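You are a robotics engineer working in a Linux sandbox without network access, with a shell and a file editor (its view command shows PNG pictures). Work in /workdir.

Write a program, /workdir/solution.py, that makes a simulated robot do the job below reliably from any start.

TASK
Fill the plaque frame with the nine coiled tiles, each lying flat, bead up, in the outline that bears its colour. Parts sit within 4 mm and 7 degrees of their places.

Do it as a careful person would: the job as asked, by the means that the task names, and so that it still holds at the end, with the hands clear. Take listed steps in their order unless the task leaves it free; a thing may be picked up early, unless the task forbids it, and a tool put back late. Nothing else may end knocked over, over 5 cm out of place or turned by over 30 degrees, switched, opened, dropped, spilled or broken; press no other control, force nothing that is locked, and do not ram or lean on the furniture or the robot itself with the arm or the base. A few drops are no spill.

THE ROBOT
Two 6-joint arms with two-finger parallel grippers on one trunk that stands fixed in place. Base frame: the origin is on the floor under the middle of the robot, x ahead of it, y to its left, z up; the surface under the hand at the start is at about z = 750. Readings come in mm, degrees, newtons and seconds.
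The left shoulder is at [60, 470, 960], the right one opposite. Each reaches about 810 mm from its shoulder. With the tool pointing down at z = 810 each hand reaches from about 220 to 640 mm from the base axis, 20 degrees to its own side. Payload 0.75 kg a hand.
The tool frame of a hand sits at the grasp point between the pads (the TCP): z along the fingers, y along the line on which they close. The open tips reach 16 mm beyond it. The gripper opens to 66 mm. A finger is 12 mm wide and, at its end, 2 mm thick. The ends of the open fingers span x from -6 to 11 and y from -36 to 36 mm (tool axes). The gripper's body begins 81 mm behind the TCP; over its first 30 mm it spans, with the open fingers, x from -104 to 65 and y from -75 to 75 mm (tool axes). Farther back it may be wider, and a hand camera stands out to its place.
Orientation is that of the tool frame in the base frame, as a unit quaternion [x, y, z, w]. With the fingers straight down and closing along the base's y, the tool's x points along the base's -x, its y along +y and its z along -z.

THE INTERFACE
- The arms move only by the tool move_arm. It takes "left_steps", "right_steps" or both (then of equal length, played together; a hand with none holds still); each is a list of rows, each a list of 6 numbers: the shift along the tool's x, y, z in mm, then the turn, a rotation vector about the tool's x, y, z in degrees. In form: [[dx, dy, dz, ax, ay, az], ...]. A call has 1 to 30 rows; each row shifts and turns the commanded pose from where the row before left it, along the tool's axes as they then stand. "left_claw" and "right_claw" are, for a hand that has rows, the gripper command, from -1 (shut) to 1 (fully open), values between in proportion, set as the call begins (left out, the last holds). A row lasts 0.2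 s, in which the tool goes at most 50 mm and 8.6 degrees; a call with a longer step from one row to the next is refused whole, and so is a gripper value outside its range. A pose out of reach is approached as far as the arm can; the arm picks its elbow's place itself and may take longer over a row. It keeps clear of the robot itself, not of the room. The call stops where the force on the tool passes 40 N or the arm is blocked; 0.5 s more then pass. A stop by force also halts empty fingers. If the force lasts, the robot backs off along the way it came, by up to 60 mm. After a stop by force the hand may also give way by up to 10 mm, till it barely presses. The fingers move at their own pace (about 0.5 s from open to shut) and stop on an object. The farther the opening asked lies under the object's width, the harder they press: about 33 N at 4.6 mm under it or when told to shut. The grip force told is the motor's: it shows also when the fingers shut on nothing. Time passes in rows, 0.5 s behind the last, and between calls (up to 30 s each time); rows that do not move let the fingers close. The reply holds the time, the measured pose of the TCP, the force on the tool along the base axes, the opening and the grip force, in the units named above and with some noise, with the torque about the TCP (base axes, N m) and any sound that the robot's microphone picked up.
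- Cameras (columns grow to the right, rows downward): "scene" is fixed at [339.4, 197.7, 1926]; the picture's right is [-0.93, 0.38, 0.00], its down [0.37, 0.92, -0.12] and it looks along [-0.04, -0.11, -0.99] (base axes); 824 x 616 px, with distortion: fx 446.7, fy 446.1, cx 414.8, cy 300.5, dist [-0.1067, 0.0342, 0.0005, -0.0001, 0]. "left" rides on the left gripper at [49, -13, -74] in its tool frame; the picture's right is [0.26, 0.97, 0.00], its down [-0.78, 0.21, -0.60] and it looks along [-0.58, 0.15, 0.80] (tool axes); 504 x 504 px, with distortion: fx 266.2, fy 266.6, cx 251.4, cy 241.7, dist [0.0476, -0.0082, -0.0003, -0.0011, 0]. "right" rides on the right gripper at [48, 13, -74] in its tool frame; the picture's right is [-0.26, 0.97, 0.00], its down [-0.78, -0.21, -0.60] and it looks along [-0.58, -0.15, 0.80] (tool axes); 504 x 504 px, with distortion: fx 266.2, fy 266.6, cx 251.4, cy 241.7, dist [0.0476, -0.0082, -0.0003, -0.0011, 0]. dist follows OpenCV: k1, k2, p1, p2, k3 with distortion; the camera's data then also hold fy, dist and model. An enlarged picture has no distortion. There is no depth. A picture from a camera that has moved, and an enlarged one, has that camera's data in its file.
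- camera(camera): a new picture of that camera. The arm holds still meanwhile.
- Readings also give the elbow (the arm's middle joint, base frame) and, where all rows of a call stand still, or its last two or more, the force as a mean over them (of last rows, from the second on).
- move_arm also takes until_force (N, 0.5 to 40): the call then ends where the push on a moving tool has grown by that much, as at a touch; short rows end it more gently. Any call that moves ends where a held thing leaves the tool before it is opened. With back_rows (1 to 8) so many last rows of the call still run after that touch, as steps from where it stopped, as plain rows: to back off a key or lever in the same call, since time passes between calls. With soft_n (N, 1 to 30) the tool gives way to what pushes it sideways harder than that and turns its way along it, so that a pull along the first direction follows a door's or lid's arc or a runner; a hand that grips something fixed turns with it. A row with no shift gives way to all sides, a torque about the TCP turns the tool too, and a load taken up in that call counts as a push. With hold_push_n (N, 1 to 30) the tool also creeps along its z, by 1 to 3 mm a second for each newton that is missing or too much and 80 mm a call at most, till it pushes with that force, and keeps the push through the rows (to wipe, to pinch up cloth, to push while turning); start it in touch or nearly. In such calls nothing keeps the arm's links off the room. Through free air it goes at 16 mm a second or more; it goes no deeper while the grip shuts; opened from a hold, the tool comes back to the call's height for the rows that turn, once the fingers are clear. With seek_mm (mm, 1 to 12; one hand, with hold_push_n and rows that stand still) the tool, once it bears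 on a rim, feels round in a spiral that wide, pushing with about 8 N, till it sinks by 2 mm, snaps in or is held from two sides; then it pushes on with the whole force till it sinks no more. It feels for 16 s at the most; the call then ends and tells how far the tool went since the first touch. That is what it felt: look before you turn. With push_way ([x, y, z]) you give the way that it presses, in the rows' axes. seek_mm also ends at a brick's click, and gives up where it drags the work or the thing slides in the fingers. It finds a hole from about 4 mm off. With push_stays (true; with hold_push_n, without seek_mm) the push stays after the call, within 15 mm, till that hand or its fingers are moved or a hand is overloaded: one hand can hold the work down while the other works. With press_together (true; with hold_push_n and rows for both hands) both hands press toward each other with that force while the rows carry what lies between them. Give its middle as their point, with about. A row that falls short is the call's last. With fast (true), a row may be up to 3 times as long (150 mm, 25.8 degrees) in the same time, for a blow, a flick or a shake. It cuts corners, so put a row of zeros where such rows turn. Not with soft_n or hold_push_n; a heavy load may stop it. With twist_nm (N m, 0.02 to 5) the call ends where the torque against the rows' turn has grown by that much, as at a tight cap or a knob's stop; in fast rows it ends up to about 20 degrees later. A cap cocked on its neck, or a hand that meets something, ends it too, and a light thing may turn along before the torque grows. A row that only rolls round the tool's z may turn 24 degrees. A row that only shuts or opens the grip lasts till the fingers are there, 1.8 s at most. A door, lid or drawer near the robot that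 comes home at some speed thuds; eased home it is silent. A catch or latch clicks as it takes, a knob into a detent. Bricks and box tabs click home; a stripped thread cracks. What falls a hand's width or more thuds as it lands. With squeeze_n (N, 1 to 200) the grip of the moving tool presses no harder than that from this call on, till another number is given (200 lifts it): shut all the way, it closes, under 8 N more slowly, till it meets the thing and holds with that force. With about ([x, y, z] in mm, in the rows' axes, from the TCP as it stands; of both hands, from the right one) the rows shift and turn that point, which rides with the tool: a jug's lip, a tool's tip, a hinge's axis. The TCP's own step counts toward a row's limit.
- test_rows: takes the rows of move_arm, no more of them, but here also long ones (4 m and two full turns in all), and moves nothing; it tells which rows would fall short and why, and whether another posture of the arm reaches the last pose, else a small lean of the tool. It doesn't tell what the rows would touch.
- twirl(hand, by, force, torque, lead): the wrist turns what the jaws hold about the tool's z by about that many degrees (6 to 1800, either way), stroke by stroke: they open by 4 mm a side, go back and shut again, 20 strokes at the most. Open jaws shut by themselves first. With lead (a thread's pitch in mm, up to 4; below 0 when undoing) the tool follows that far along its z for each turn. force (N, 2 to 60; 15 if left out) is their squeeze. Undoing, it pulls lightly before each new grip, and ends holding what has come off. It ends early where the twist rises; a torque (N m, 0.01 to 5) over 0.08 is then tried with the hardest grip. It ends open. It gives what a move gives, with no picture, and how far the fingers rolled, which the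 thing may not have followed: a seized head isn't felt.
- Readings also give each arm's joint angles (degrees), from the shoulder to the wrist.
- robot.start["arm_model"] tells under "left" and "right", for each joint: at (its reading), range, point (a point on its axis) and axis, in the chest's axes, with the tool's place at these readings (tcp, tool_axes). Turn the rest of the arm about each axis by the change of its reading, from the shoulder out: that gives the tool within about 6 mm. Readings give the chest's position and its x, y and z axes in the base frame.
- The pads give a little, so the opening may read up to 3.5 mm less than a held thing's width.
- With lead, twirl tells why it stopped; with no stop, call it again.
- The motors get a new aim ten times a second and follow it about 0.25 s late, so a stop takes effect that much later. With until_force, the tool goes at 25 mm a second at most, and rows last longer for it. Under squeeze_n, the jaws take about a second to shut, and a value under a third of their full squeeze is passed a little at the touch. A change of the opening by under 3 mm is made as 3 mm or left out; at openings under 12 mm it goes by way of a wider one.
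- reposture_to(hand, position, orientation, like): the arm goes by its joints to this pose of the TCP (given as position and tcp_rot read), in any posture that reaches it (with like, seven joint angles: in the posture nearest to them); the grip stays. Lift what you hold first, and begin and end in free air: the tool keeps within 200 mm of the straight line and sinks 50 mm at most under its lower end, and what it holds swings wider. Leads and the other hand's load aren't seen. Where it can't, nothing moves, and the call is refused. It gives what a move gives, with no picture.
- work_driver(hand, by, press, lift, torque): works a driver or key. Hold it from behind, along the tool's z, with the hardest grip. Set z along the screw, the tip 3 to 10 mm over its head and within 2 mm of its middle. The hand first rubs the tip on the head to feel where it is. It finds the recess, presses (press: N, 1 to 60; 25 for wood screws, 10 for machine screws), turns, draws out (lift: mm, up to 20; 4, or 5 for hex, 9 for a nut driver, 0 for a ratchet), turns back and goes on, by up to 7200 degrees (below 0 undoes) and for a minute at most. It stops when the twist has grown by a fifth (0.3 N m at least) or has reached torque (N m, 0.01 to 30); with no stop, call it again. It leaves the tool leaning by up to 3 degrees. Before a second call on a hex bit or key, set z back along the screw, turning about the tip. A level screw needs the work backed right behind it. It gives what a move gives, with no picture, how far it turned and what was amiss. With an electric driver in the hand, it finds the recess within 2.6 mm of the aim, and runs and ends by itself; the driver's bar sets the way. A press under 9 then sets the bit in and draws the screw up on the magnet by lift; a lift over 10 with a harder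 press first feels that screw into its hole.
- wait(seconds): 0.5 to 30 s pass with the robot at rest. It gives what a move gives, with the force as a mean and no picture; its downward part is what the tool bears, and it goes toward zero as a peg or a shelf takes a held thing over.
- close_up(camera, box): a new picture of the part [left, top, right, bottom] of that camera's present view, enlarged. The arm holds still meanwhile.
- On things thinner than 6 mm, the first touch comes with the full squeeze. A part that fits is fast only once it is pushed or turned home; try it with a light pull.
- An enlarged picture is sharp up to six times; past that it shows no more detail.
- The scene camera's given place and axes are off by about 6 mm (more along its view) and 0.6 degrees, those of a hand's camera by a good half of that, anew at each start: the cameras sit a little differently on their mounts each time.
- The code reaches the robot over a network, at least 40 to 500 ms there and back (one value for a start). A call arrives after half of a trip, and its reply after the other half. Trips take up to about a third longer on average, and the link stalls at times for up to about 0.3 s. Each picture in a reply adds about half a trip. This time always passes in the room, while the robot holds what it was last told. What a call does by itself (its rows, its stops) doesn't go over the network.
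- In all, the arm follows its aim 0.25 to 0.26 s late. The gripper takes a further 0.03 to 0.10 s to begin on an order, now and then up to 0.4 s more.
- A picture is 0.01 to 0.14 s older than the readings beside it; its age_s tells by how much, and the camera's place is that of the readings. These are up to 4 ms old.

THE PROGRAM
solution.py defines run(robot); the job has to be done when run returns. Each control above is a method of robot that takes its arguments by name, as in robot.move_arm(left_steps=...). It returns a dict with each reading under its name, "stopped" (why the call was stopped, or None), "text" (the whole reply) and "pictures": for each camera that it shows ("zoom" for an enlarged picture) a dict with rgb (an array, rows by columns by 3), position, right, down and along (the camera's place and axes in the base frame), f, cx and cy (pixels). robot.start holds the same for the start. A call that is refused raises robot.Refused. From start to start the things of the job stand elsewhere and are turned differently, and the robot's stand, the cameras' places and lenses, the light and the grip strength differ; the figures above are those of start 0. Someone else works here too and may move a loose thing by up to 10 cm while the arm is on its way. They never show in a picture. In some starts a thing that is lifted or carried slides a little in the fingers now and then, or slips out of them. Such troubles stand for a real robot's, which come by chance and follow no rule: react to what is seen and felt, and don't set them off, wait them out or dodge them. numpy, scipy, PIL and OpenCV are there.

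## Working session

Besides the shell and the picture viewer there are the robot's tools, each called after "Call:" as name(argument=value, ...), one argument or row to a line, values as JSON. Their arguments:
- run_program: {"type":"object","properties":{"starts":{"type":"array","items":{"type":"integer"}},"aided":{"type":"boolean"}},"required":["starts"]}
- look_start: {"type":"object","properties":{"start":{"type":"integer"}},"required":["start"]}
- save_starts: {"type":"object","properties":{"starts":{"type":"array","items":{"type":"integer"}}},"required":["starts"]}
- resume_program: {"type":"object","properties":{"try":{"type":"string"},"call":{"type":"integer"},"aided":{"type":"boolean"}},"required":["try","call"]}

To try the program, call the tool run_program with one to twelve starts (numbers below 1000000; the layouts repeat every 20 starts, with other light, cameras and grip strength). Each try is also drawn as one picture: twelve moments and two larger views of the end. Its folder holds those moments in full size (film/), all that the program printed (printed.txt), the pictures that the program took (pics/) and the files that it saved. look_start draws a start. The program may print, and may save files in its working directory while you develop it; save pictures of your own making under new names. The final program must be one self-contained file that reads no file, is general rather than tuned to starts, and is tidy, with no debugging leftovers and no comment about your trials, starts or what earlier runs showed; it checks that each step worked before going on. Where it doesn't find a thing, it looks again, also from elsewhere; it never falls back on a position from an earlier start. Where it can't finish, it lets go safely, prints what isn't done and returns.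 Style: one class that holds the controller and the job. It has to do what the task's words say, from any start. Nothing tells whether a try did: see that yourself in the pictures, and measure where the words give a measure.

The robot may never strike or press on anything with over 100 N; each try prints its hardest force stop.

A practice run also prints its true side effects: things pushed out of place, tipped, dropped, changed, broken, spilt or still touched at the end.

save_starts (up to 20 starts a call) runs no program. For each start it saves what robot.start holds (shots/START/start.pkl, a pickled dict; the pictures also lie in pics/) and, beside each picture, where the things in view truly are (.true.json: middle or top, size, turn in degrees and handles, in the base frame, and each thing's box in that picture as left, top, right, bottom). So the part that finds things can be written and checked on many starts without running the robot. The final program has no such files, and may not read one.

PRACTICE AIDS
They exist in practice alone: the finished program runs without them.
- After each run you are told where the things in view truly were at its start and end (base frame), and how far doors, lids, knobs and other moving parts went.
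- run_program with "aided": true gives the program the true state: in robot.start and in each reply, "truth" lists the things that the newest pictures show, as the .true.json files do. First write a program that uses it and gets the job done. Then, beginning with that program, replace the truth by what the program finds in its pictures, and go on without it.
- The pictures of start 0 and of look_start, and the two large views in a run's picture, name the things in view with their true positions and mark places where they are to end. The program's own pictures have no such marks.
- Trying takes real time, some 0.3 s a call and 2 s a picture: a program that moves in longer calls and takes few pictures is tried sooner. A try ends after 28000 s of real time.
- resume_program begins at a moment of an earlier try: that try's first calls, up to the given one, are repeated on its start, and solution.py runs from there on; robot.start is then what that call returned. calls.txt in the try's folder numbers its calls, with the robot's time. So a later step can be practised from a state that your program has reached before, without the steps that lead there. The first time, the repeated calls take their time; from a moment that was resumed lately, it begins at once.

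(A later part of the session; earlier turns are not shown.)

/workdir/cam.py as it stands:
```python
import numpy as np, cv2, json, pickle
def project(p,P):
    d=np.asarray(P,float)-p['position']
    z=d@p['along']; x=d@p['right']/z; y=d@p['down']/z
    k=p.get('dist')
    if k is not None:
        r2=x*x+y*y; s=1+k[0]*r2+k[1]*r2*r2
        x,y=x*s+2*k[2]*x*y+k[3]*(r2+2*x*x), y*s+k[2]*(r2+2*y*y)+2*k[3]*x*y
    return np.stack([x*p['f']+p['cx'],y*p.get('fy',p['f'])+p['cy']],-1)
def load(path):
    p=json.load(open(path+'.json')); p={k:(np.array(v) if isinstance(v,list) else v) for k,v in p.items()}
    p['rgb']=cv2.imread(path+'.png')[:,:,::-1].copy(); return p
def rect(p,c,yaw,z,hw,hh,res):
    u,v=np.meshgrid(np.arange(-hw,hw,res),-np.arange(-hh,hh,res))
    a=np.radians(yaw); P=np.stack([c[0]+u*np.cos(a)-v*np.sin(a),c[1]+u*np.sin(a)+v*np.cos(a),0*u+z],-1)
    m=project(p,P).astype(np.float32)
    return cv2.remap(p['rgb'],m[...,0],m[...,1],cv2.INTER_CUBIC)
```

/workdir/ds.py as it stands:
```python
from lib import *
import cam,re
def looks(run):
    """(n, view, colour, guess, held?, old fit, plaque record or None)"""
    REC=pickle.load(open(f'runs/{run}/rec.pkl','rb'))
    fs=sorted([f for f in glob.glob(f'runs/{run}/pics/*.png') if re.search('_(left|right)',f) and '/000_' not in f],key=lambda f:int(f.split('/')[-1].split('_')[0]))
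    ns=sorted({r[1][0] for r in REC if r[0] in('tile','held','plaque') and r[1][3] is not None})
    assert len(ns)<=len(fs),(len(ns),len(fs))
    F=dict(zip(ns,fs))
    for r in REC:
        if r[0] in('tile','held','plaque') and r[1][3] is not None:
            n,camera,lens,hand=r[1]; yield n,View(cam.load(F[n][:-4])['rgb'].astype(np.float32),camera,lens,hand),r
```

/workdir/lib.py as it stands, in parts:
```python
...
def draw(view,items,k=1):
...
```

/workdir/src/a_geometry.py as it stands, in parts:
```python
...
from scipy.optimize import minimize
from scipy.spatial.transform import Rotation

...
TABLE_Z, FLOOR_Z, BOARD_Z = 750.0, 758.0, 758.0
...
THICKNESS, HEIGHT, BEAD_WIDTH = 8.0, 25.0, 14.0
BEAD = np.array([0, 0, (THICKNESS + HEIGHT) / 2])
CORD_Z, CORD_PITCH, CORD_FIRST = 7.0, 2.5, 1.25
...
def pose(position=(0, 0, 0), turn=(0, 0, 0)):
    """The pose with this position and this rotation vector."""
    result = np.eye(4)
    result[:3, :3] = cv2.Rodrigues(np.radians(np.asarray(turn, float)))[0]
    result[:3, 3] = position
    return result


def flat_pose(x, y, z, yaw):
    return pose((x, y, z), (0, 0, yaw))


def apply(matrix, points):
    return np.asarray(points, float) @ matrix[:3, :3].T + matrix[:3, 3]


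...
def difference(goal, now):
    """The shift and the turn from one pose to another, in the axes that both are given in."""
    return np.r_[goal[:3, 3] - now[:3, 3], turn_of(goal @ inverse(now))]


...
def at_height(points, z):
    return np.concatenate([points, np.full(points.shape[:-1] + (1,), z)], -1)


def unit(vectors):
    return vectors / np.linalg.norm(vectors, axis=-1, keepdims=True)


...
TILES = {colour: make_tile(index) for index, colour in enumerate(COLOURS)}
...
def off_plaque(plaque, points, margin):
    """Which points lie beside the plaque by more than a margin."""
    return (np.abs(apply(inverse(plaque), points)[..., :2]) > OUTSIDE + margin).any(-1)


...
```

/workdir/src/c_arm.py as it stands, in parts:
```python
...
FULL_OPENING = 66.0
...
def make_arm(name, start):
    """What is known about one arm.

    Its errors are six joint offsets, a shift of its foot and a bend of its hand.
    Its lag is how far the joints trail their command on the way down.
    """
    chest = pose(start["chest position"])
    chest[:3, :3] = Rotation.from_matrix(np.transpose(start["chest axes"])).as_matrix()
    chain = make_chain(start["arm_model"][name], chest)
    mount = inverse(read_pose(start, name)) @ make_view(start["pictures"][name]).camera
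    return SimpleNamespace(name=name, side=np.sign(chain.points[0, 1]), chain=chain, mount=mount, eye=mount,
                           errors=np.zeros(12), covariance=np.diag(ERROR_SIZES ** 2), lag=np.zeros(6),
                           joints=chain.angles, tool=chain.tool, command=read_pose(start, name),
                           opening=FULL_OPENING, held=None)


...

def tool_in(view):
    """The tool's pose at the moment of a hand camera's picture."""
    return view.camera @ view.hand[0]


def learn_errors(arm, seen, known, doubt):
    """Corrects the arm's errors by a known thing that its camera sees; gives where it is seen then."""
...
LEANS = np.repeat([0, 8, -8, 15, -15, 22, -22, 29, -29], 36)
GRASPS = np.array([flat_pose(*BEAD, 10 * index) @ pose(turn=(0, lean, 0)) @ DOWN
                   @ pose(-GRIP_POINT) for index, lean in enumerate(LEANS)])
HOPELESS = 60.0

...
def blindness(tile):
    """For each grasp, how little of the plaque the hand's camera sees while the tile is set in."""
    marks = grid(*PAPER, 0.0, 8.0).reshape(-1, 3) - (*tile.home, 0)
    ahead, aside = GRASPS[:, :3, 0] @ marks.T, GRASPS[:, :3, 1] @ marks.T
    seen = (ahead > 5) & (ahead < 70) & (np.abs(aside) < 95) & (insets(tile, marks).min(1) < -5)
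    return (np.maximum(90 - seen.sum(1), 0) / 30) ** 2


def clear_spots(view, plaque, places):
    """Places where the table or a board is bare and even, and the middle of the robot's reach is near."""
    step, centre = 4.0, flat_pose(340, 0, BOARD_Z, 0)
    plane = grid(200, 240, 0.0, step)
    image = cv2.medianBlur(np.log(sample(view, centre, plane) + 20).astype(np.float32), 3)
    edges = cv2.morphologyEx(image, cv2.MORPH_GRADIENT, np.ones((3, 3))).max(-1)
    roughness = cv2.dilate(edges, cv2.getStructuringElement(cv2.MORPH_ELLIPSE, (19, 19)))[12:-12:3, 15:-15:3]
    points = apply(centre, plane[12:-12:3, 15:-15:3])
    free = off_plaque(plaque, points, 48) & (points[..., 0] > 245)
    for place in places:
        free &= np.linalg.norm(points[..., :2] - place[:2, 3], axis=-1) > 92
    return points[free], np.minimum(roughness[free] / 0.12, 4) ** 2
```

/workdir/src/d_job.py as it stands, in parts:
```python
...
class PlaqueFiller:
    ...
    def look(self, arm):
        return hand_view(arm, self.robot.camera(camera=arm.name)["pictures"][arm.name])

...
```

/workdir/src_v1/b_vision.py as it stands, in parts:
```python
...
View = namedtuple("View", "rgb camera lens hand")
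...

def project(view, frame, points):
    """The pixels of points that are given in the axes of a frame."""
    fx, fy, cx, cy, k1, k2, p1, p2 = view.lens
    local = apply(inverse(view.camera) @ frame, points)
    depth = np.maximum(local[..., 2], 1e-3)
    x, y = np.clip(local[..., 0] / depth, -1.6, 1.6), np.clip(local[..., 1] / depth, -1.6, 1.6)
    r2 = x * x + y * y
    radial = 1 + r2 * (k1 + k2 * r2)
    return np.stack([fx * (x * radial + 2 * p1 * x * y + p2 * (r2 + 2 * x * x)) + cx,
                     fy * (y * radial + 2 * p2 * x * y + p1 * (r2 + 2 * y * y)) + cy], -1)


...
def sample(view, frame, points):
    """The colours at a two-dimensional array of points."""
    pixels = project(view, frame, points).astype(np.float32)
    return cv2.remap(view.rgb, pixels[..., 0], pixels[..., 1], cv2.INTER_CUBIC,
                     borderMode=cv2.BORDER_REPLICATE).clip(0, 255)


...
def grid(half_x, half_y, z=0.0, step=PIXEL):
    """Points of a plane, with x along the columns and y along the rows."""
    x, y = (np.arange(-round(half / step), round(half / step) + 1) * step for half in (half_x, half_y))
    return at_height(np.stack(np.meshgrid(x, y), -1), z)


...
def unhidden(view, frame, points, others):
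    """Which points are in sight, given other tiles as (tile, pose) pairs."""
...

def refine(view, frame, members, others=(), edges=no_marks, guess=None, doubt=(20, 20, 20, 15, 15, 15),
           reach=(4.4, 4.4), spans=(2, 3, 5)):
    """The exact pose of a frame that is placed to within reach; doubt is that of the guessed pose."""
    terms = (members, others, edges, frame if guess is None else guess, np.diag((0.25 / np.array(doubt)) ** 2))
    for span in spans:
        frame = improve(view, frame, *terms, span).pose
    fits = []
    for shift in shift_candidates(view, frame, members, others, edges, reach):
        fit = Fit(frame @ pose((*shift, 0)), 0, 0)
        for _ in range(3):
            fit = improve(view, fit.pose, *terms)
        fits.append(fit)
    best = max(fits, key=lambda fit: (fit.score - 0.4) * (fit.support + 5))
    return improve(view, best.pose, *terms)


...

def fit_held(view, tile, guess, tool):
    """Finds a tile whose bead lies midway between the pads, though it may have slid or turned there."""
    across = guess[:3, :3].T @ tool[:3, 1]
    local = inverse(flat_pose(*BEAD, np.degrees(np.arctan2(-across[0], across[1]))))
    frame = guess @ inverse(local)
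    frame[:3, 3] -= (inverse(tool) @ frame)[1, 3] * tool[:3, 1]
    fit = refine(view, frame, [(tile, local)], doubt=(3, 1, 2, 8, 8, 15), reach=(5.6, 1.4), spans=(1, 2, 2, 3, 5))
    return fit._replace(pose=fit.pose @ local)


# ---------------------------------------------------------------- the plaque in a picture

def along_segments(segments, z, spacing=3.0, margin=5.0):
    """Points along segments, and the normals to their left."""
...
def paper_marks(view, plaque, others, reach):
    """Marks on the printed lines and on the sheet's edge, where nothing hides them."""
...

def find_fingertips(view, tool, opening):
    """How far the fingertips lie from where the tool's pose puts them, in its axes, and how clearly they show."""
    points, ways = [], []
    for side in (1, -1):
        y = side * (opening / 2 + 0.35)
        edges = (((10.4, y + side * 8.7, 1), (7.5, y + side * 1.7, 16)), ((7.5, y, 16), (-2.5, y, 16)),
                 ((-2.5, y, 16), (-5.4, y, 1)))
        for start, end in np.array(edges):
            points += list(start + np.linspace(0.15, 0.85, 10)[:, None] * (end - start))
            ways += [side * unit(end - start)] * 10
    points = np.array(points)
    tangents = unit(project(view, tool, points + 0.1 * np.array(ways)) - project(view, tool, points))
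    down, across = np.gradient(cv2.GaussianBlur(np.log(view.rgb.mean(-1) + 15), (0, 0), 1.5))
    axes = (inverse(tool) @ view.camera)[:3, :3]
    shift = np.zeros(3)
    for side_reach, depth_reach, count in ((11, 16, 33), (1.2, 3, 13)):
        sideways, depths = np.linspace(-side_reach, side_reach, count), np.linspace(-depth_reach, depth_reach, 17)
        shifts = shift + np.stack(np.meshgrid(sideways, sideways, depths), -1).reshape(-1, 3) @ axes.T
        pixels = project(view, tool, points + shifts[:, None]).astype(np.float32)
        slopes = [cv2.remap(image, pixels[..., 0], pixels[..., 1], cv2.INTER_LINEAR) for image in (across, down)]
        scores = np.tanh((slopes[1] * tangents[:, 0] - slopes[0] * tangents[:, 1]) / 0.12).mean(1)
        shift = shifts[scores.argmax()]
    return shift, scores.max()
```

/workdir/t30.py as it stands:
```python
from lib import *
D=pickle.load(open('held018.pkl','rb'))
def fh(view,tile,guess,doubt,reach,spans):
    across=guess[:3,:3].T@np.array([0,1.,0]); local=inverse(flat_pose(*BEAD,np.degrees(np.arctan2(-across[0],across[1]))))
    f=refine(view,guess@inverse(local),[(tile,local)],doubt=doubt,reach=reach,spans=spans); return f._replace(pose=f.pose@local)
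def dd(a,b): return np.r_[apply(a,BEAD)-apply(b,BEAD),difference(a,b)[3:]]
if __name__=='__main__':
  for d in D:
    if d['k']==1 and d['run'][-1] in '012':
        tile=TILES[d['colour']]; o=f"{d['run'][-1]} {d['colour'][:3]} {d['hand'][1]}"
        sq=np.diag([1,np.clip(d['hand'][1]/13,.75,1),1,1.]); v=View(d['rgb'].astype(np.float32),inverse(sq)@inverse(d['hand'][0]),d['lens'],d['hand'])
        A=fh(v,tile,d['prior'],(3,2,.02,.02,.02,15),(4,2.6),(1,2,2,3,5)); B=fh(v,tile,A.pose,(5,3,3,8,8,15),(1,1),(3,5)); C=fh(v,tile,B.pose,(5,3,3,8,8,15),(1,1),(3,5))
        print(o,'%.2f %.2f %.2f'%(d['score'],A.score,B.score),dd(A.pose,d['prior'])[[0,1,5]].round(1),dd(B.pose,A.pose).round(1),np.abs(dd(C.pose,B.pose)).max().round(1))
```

View /workdir/v/h1.png

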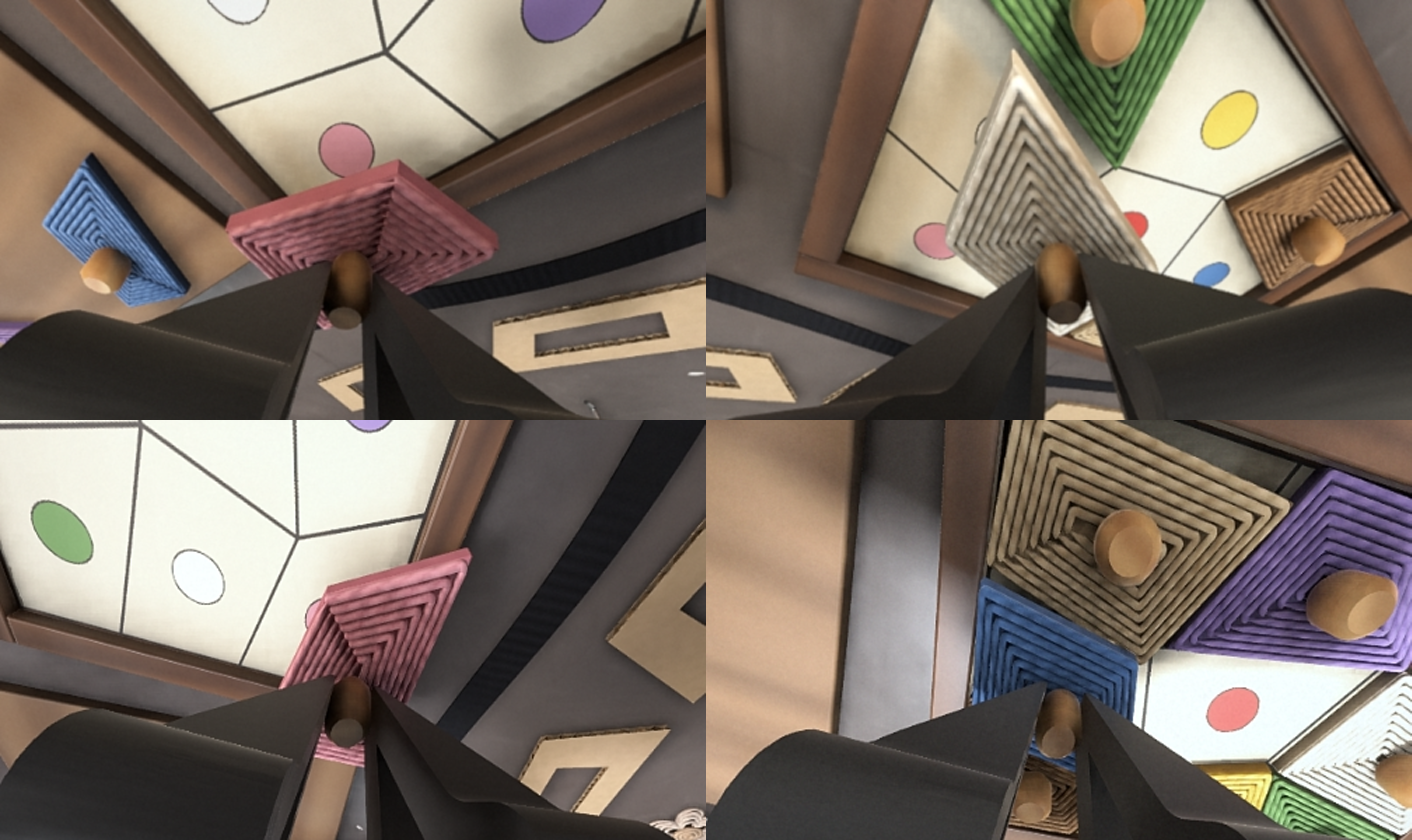

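```bash
cd /workdir && cat > t33.py <<'E'
from t30 import *
rows=[]
for d in D:
    if d['run'][-1] not in '012': continue
    tile=TILES[d['colour']]
    if d['k']==1: cur=d['prior']; first=None; print(); print(d['run'][-1],d['colour'][:3],end=' ')
    if d['k']>7: continue
    sq=np.diag([1,np.clip(d['hand'][1]/13,.75,1),1,1.]); v=View(d['rgb'].astype(np.float32),inverse(sq)@inverse(d['hand'][0]),d['lens'],d['hand'])
    g=cur.copy(); g[1,3]-=apply(g,BEAD)[1]
    A=fh(v,tile,g,(3,1,1.5,.3,.3,15),(5.6,1.4),(1,2,2,3,5)); B=fh(v,tile,A.pose,(3,1,2,8,8,15),(1,1),(2,3,5)); cur=A.pose
    if d['k']==1: first=cur; print(dd(cur,d['prior']).round(1)[[0,1,2,5]],end=' ')
    print('%.0f/%.0f'%(100*A.score,100*(B.score-A.score)),end=' ')
    if np.abs(dd(cur,first)[:3]).max()>1: print(dd(cur,first).round(1)[:3],end=' ')
E
time python3 t33.py | sed 's/  */ /g'
```

```text
0 pin [-1.3 0. -0.1 -0.2] 81/1 81/1 81/1 81/1 
0 gre [-1.1 0.1 -0.6 -1.1] 79/0 79/-0 79/0 
0 bei [-0.4 0.1 -1.3 -0.2] 84/1 84/1 84/1 83/1 83/1 
0 bro [-1.7 -0.1 -0.2 -0.2] 77/1 77/1 77/1 78/1 
0 whi [ 1.5 -0.1 -0.1 -0.5] 80/1 81/1 81/1 82/1 82/1 82/0 
0 pur [-0.3 0.5 0.5 0.5] 77/1 76/0 75/2 74/2 74/2 74/2 75/2 
0 pur [ 0.8 0.3 0.3 -0. ] 74/1 75/1 75/0 58/19 57/19 59/19 56/21 
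0 pur [-1.3 0.5 -0.4 -2.6] 83/0 84/0 83/-0 80/0 
0 yel [ 0.1 -0.5 -0.4 -1.8] 85/1 85/1 83/1 85/1 
0 blu [-1.5 0.5 -0.7 -0.1] 82/0 83/0 83/0 
0 red [-0.5 0.6 0.4 0.2] 82/1 82/0 83/1 83/1 
0 red [-0.6 0. 0.5 3.2] 75/1 77/0 78/0 79/2 
1 pin [-0.3 -0.1 -0.1 0.9] 60/3 60/3 59/3 60/3 
1 pin [ 0.3 0.2 -0.4 0.1] 48/14 51/6 
1 gre [ 3.2 -1.1 0.4 0.1] 67/2 57/2 [-1.5 2.2 -0.1] 64/2 [-4.3 2. -0.7] 69/1 [-4.3 2. -0.8] 71/1 [-4.3 2. -0.9] 
1 bei [-0.5 0.7 -0.5 0.2] 82/1 82/1 83/1 
1 bro [-0.7 0.4 -0.2 2.6] 75/0 76/0 79/0 79/0 
1 whi [ 1.1 0.7 -1.7 0.6] 69/14 76/6 81/3 [ 0.2 0.3 -1.2] 81/2 [ 0.2 0.3 -1.2] 
1 whi [-1.1 0.8 -0.9 -0.1] 81/2 82/1 83/0 84/0 83/0 83/0 84/0 
1 red [ 0.3 0.5 -0.6 -0.2] 73/0 74/0 73/0 73/0 75/0 
1 whi [-1.1 1. -1.2 -0.5] 77/5 81/2 
1 red [-0.5 0.4 -0.5 0.1] 75/0 80/0 81/0 
2 pin [-1. 0.3 -0.2 -0.7] 83/0 84/0 84/0 84/0 
2 gre [-1.3 -0.1 -0. 0.3] 77/1 77/1 76/1 
2 bei [-0.6 0.3 0.5 -0.6] 82/1 81/0 82/0 73/8 [ 0.3 -0.2 -1.5] 76/4 [ 0.4 -0.2 -2. ] 77/4 [ 0.4 -0.2 -2.2] 77/4 [ 0.4 -0.3 -2.3] 
2 bro [-1.5 0.6 -0.2 -0.3] 76/-0 76/0 80/-0 78/2 
2 whi [-1.2 -0.5 -0.1 -0.1] 80/-0 81/-0 77/0 
2 whi [-0.5 0.5 -1.2 -0.2] 77/1 78/0 80/0 
2 pur [ 0.2 -0.3 -0.6 3.3] 82/2 84/1 84/0 84/0 [ 0.4 -0.1 -1.1] 
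2 bei [-0.6 0.4 0.5 0.3] 81/1 79/1 82/0 
2 bei [-0.3 0.4 0.7 0.6] 79/3 78/2 83/0 
2 bei [-0.6 0.4 0.6 0.6] 80/2 78/2 82/1 
2 bei [-0.2 0.4 0.4 0.4] 80/2 78/2 82/1 
2 bei [-0.9 0.4 0.6 0.7] 80/2 79/2 82/1 
2 bei [-0.1 0.4 0.7 0.6] 80/2 
2 pur [-1.8 0.3 -0.4 -1. ] 78/1 78/2 78/1 79/1 
2 bei [-1.6 0.5 -0.4 -0.3] 69/4 70/3 70/4 73/1 [ 0.4 -0.2 -1.2] 71/8 [ 0.5 -0.5 -1. ] 73/6 [ 0.6 -0.5 -1.1] 72/7 [ 0.6 -0.5 -1.1] 
2 yel [-1.2 0.2 0.6 1.2] 80/2 80/4 80/1 [ 0.5 -0.1 -1.5] 76/5 [ 1. -0. -2.3] 
2 blu [ 0.4 -0. -0.7 -0.3] 75/2 76/0 75/-0 76/-0 68/3 61/5 [-2.3 0.1 -0.3] 67/2 [-2.5 0. 0.3] 
2 blu [-0.9 0.2 -0.5 -0.1] 74/0 76/0 76/0 79/-0 
2 bro [-0.1 0.2 0.4 0.6] 76/3 75/3 79/1 81/1 [-0.8 -0.2 1.3] 82/1 [-0.8 -0.2 1.4] 78/3 [-1.5 -0.5 1.7] 78/4 [-1.6 -0.4 2. ] 
2 red [-0.9 0.2 0.5 -0.1] 75/1 75/1 76/3 
real	1m16.409s
user	1m14.924s
sys	0m1.304s
```

```bash
cd /workdir && cat > t34.py <<'E'
from t30 import *
ims=[]
for d in [d for d in D if d['run'][-1]=='1' and d['colour']=='green'][:4]:
    tile=TILES['green']
    sq=np.diag([1,np.clip(d['hand'][1]/13,.75,1),1,1.]); v=View(d['rgb'].astype(np.float32),inverse(sq)@inverse(d['hand'][0]),d['lens'],d['hand'])
    its=[]
    for off in ((-1.1,.9,0),(3.2,-1.1,0),(1.7,1.1,0)):
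        A=fh(v,tile,pose(off)@d['prior'],(3,1,1.5,.3,.3,15),(.6,.6),(3,5)); print('%.2f %.0f'%A[1:],dd(A.pose,d['prior']).round(1)[[0,1,2,5]],end=' '); its.append((tile,A.pose))
    print(); ims.append(draw(v,its[:1],2)[60:560,200:800])
cv2.imwrite('v/h1.png',np.vstack([np.hstack(ims[:2]),np.hstack(ims[2:])]))
E
python3 t34.py
```

```text
0.69 44 [-1.2  1.  -0.2  0.2] 0.68 56 [ 3.3 -1.2  0.1  0.2] 0.65 52 [1.6 1.2 0.1 0.4] 
0.66 44 [-1.2  1.  -0.2  0.3] 0.53 56 [ 3.3 -1.1  0.1  0.1] 0.58 52 [1.7 1.2 0.1 0.3] 
0.66 45 [-1.2  1.  -0.2  0.2] 0.53 56 [ 3.3 -1.2  0.1  0.1] 0.59 52 [1.7 1.2 0.1 0.2] 
0.70 44 [-1.2  1.  -0.2  0.2] 0.57 56 [ 3.3 -1.2  0.   0.1] 0.63 52 [ 1.7  1.2 -0.   0.2] 
```

View /workdir/v/h1.png

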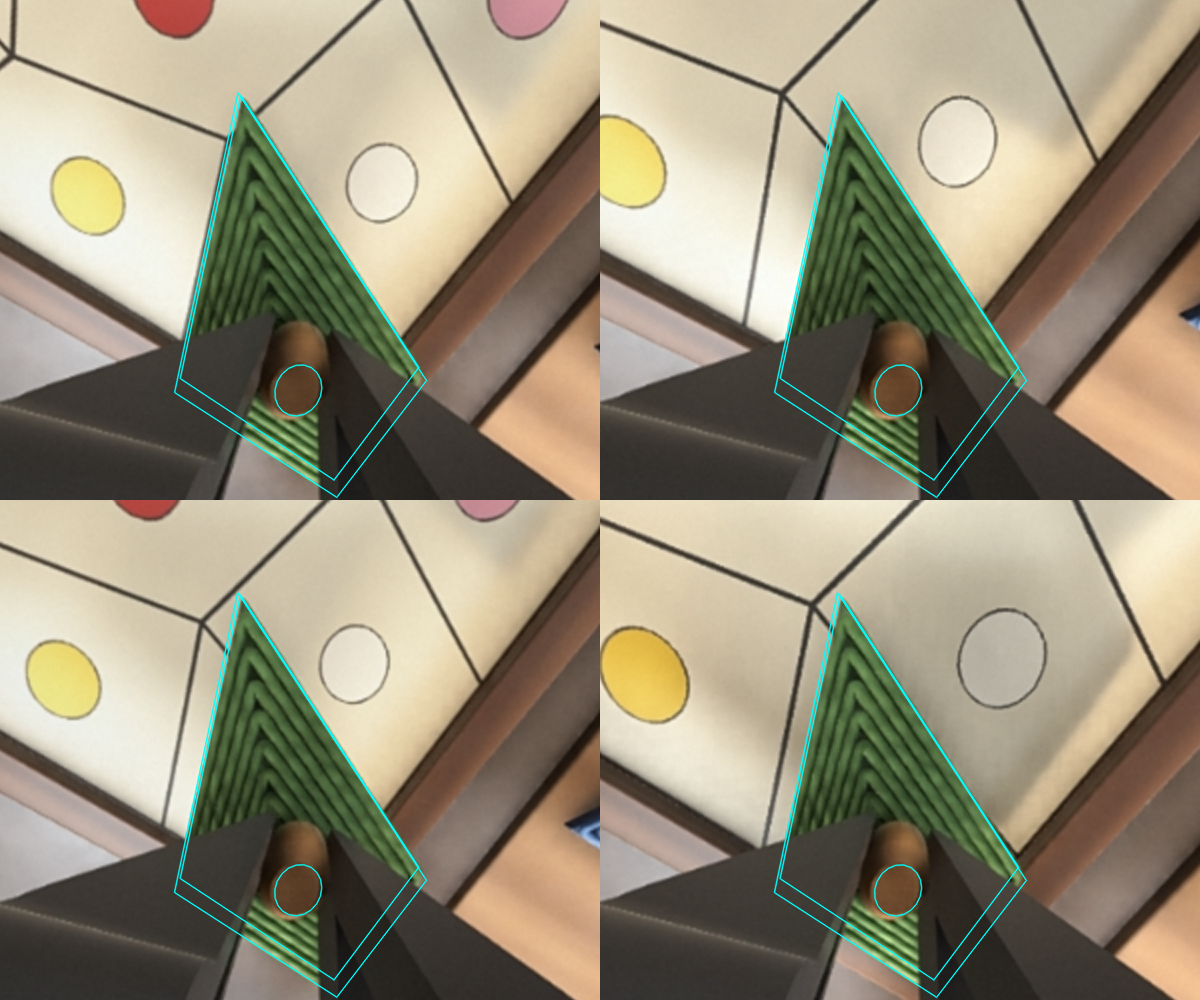

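```bash
cd /workdir && cp -r src src_v2 && python3 - <<'E'
import re
p='src/b_vision.py'; s=open(p).read()
s=s.replace('''def refine(view, frame, members''','''def outline_contrast(view, frame, members, others):
    """How clearly the tiles' edges stand out, summed over their length; it tells the outermost cord from the next."""
    total = 0.0
    for tile, local in members:
        place = frame @ local
        points, normals = along_segments(zip(tile.corners, np.roll(tile.corners, -1, 0)), CORD_Z, 1.0, 3.0)
        neighbours = [(other, frame @ spot) for other, spot in members if other is not tile]
        side_shows = ((points - apply(inverse(place), view.camera[:3, 3]))[:, :2] * normals).sum(1) > 0
        seen = unhidden(view, place, points, [*others, *neighbours])
        points[side_shows, 2] = 0.5
        across = at_height(normals, 0.0) * CORD_PITCH / 2
        inner, outer = np.log(sample(view, place, np.array([points + across, points - across])) + 20)
        total += seen @ (np.tanh(np.linalg.norm(inner - outer, axis=1) / 0.5) - 0.5)
    return total


def refine(view, frame, members''')
s=s.replace('''    best = max(fits, key=lambda fit: (fit.score - 0.4) * (fit.support + 5))
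''','''    best = max(fits, key=lambda fit: (fit.score - 0.4) * (fit.support + 5)
               + 0.15 * outline_contrast(view, fit.pose, members, others))
''')
open(p,'w').write(s)
E
cat > t35.py <<'E'
from ds import *
import builtins,sys
LOG=[]
def max(*a,**k):
    if 'key' in k and isinstance(a[0],list) and isinstance(a[0][0],Fit):
        fs=a[0]; LOG.append([(f,(f.score-.4)*(f.support+5),k['key'](f)) for f in fs])
    return builtins.max(*a,**k)
import lib; lib.max=max
def margins():
    L=LOG[-1]; b=builtins.max(L,key=lambda x:x[2]); o=[x for x in L if np.linalg.norm((x[0].pose-b[0].pose)[:3,3])>1]
    if not o: return 99,99
    return b[1]-builtins.max(x[1] for x in o),b[2]-builtins.max(x[2] for x in o)
kind=sys.argv[1]; M=[]
for s in (0,1,2):
    L=list(looks(f'018_start{s}'))
    for i,(n,v,r) in enumerate(L):
        if r[0]!=kind: continue
        if kind=='held':
            if i%2: continue
            tool=r[4][0]; view=v._replace(camera=tool@inverse(v.hand[0])); sq=tool@np.diag([1,np.clip(v.hand[1]/13,.75,1),1,1])@inverse(tool)
            f=fit_held(view._replace(camera=inverse(sq)@view.camera),TILES[r[2]],r[3],tool)
        elif kind=='tile':
            if i%2: continue
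            f=refine(v,r[-1][0],[(TILES[r[2]],np.eye(4))],spans=(5,))
        else:
            laid=[(TILES[c],l) for c,l in r[2]]; cover=[(TILES[c],l) for c,l in r[4]]
            if not laid or i%2: continue
            edges=lambda f,w: paper_marks(v,f,[*cover,*((t,f@l) for t,l in laid)],w)
            f=refine(v,r[3],laid,cover,edges,*r[5][1:])
        m=margins(); M.append(m)
        if min(m)<1.5 or m[1]<m[0]-2: print(s,n,r[2] if kind!='plaque' else '','%.2f %.0f'%f[1:],np.round(m,1),difference(f.pose,r[-1][0])[:2].round(1))
M=np.array(M); print(len(M),np.percentile(M,[0,5,25,50],axis=0).round(1).T)
E
(python3 t35.py held > o1.txt & python3 t35.py tile > o2.txt; python3 t35.py plaque >> o2.txt; wait); cat o1.txt o2.txt
```

```text
0 115 brown 0.78 62 [7.9 5.5] [0. 0.]
1 449 red 0.71 65 [0.2 5. ] [ 0.  -0.8]
1 457 red 0.73 65 [1.5 6.4] [ 0.  -0.7]
2 444 beige 0.61 69 [0.6 1.8] [ 0.3 -0.9]
96 [[0.2 2.5 5.3 6.4]
 [1.5 3.7 6.2 8.1]]
74 [[ 7.5  8.5 11.1 13.7]
 [ 9.6 12.4 15.8 18.4]]Traceback (most recent call last):
  File "/workdir/t35.py", line 29, in <module>
    f=refine(v,r[3],laid,cover,edges,*r[5][1:])
  File "<string>", line 429, in refine
  File "<string>", line 387, in improve
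ValueError: matmul: Input operand 1 has a mismatch in its core dimension 0, with gufunc signature (n?,k),(k,m?)->(n?,m?) (size 6 is different from 4)
```

```bash
cd /workdir && sed -i 's/\*r\[5\]\[1:\])/*r[5])/' t35.py && python3 t35.py plaque
```

```text
1 239  0.59 138 [9.1 6.7] [0. 0.]
1 247  0.61 107 [10.9  8.3] [0. 0.]
1 468  0.56 310 [-0.6 13.5] [-3.1 -1.1]
1 484  0.60 125 [14.5 11.2] [0. 0.]
1 486  0.49 125 [0.9 2.3] [0. 0.]
2 370  0.50 167 [0.2 1.3] [0. 0.]
2 473  0.69 175 [5.7 3.5] [0. 0.]
2 588  0.70 246 [13.9 11.9] [0. 0.]
2 648  0.67 247 [7.4 1.8] [0. 0.]
2 651  0.66 197 [20.2 17. ] [0. 0.]
2 670  0.69 253 [9.3 2.7] [0. 0.]
2 673  0.67 183 [10.4  6.6] [0. 0.]
90 [[-0.6  3.3 23.2 53.9]
 [ 1.3  3.  27.1 63.4]]
```

```bash
cd /workdir && python3 - <<'E'
p='src/b_vision.py'; s=open(p).read()
i=s.index('def find_fingertips')
s=s[:i]+'''def finger_contrast(view, shifts):
    """How clearly the dark fingers' outline shows in a hand's picture, were they shifted so in the tool's axes."""
    points, ways = [], []
    for side in (1, -1):
        y = side * (view.hand[1] / 2 + 0.3)
        edges = (((13.3, y + side * 15.5, -14), (7.5, y + side * 1.4, 16)), ((7.5, y, 16), (-2.5, y, 16)),
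                 ((-2.5, y, 16), (-6.6, y, -14)))
        for (start, end), count in zip(np.array(edges), (14, 10, 16)):
            points += list(start + np.linspace(0.08, 0.92, count)[:, None] * (end - start))
            ways += [side * unit(end - start)] * count
    points, tool = np.array(points), tool_in(view)
    tangents = unit(project(view, tool, points + 0.1 * np.array(ways)) - project(view, tool, points))
    pixels = project(view, tool, points + shifts[:, None]).astype(np.float32)
    down, across = (cv2.remap(slope, pixels[..., 0], pixels[..., 1], cv2.INTER_LINEAR)
                    for slope in np.gradient(cv2.GaussianBlur(np.log(view.rgb.mean(-1) + 15), (0, 0), 1.5)))
    return np.tanh((down * tangents[:, 0] - across * tangents[:, 1]) / 0.12).mean(1)


def find_fingertips(views):
    """How far the fingertips lie from where a hand's pictures put them, in the tool's axes, and how clearly they show."""
    axes, shift = views[0].hand[0][:3, :3], np.zeros(3)
    for side_reach, depth_reach, count in ((11, 18, 33), (1.2, 3, 13)):
        sideways, depths = np.linspace(-side_reach, side_reach, count), np.linspace(-depth_reach, depth_reach, 19)
        shifts = shift + np.stack(np.meshgrid(sideways, sideways, depths), -1).reshape(-1, 3) @ axes
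        scores = np.mean([finger_contrast(view, shifts) for view in views], 0)
        shift = shifts[scores.argmax()]
    return shift, scores.max()
'''
i=s.index('def fit_held'); j=s.index('# ---------------------------------------------------------------- the plaque in a picture')
s=s[:i]+'''def fit_held(view, tile, guess, lean):
    """Finds a tile whose bead lies midway between the pads; it may have slid, turned, or tipped by about lean."""
    tool = tool_in(view)
    across = guess[:3, :3].T @ tool[:3, 1]
    local = inverse(flat_pose(*BEAD, np.degrees(np.arctan2(-across[0], across[1]))))
    frame = guess @ inverse(local)
    frame[:3, 3] -= (inverse(tool) @ frame)[1, 3] * tool[:3, 1]
    fit = refine(view, frame, [(tile, local)], doubt=(3, 1, 2, lean, lean, 15), reach=(5.6, 1.6), spans=(1, 2, 2, 3, 5))
    return fit._replace(pose=fit.pose @ local)


'''+s[j:]
s=s.replace('''def project(view, frame, points):''','''def tool_in(view):
    """The tool's pose at the moment of a hand camera's picture."""
    return view.camera @ view.hand[0]


def project(view, frame, points):''')
open(p,'w').write(s)
p='src/c_arm.py'; s=open(p).read()
s=s.replace('''def tool_in(view):
    """The tool's pose at the moment of a hand camera's picture."""
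    return view.camera @ view.hand[0]


''','')
open(p,'w').write(s)
E
grep -n "tool_in\|squash" src/*.py
```

```text
src/b_vision.py:21:def tool_in(view):
src/b_vision.py:296:    tool = tool_in(view)
src/b_vision.py:470:    points, tool = np.array(points), tool_in(view)
src/c_arm.py:153:def squash(view):
src/c_arm.py:155:    return tool_in(view) @ np.diag([1, np.clip(view.hand[1] / BEAD_WIDTH, 0.8, 1), 1, 1]) @ inverse(tool_in(view))
src/d_job.py:371:        (colour, local), tool = arm.held, tool_in(view)
src/d_job.py:372:        view, tile = view._replace(camera=inverse(squash(view)) @ view.camera), TILES[colour]
src/d_job.py:399:        return self.see_plaque(view, (TILES[colour], squash(view) @ tool_in(view) @ local), plaque, reach)
src/d_job.py:516:                landed = inverse(plaque) @ tool_in(view) @ arm.held[1]
src/z_debug.py:59:            t=TILES[arm.held[0]]; L=inverse(s.P)@tool_in(view)@arm.held[1]; z=outline(t,L)[:,2]
```

```bash
cd /workdir && python3 - <<'E'
p='src/c_arm.py'; s=open(p).read()
def rep(a,b):
    global s
    assert s.count(a)==1,a
    s=s.replace(a,b)
rep('''np.clip(view.hand[1] / BEAD_WIDTH, 0.8, 1), 1, 1])''','''np.clip(view.hand[1] / 13, 0.75, 1), 1, 1])''')
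rep('''    """For each grasp, how little of the plaque the hand's camera sees while the tile is set in."""''',
    '''    """For each grasp, how little of the plaque the hand's camera sees while the tile is set in, and how aslant."""''')
rep('''    return (np.maximum(90 - seen.sum(1), 0) / 30) ** 2
''','''    return (np.maximum(90 - seen.sum(1), 0) / 30) ** 2 + (np.maximum(LEANS * GRAZING - 8, 0) / 6) ** 2
''')
i=s.index('def clear_spots')
s=s[:i]+'''def clear_spots(view, plaque, places, ground):
    """Places beside the plaque and the tiles, and how rough they look. They lie between points known to be on the table."""
    step, centre = 4.0, flat_pose(380, 0, BOARD_Z, 0)
    plane = grid(220, 400, 0.0, step)
    image = cv2.medianBlur(np.log(sample(view, centre, plane) + 20).astype(np.float32), 3)
    edges = cv2.morphologyEx(image, cv2.MORPH_GRADIENT, np.ones((3, 3))).max(-1)
    roughness = cv2.dilate(edges, cv2.getStructuringElement(cv2.MORPH_ELLIPSE, (19, 19)))[12:-12:2, 12:-12:2]
    points = apply(centre, plane[12:-12:2, 12:-12:2])
    sides = ConvexHull(np.array(ground)[:, :2]).equations
    free = off_plaque(plaque, points, 46) & (points[..., :2] @ sides[:, :2].T + sides[:, 2] < 0).all(-1)
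    for place in places:
        free &= np.linalg.norm(points[..., :2] - place[:2, 3], axis=-1) > 88
    return points[free], np.minimum(roughness[free] / 0.12, 4) ** 2

'''
rep('''opening=FULL_OPENING, held=None)''','''opening=FULL_OPENING, held=None, is_calibrated=False)''')
open(p,'w').write(s)
p='src/a_geometry.py'; s=open(p).read()
rep('from scipy.spatial.transform','from scipy.spatial import ConvexHull\nfrom scipy.spatial.transform')
open(p,'w').write(s)
E
sed -i 's/^HOPELESS = 60.0/HOPELESS = 60.0\nGRAZING = 1/' src/c_arm.py
python3 - <<'E'
import sys; sys.path.insert(0,'/workdir')
from lib import *
e=GRASPS@np.array([49,0,-74,1.]); a=np.degrees(np.arctan2(np.hypot(e[:,0],e[:,1]),e[:,2]-7)); print(LEANS[::36],a[::36])
E
```

```text
[  0   8  -8  15 -15  22 -22  29 -29] [26.47 19.13 33.84 12.74 40.33  6.36 46.86  0.01 53.44]
```

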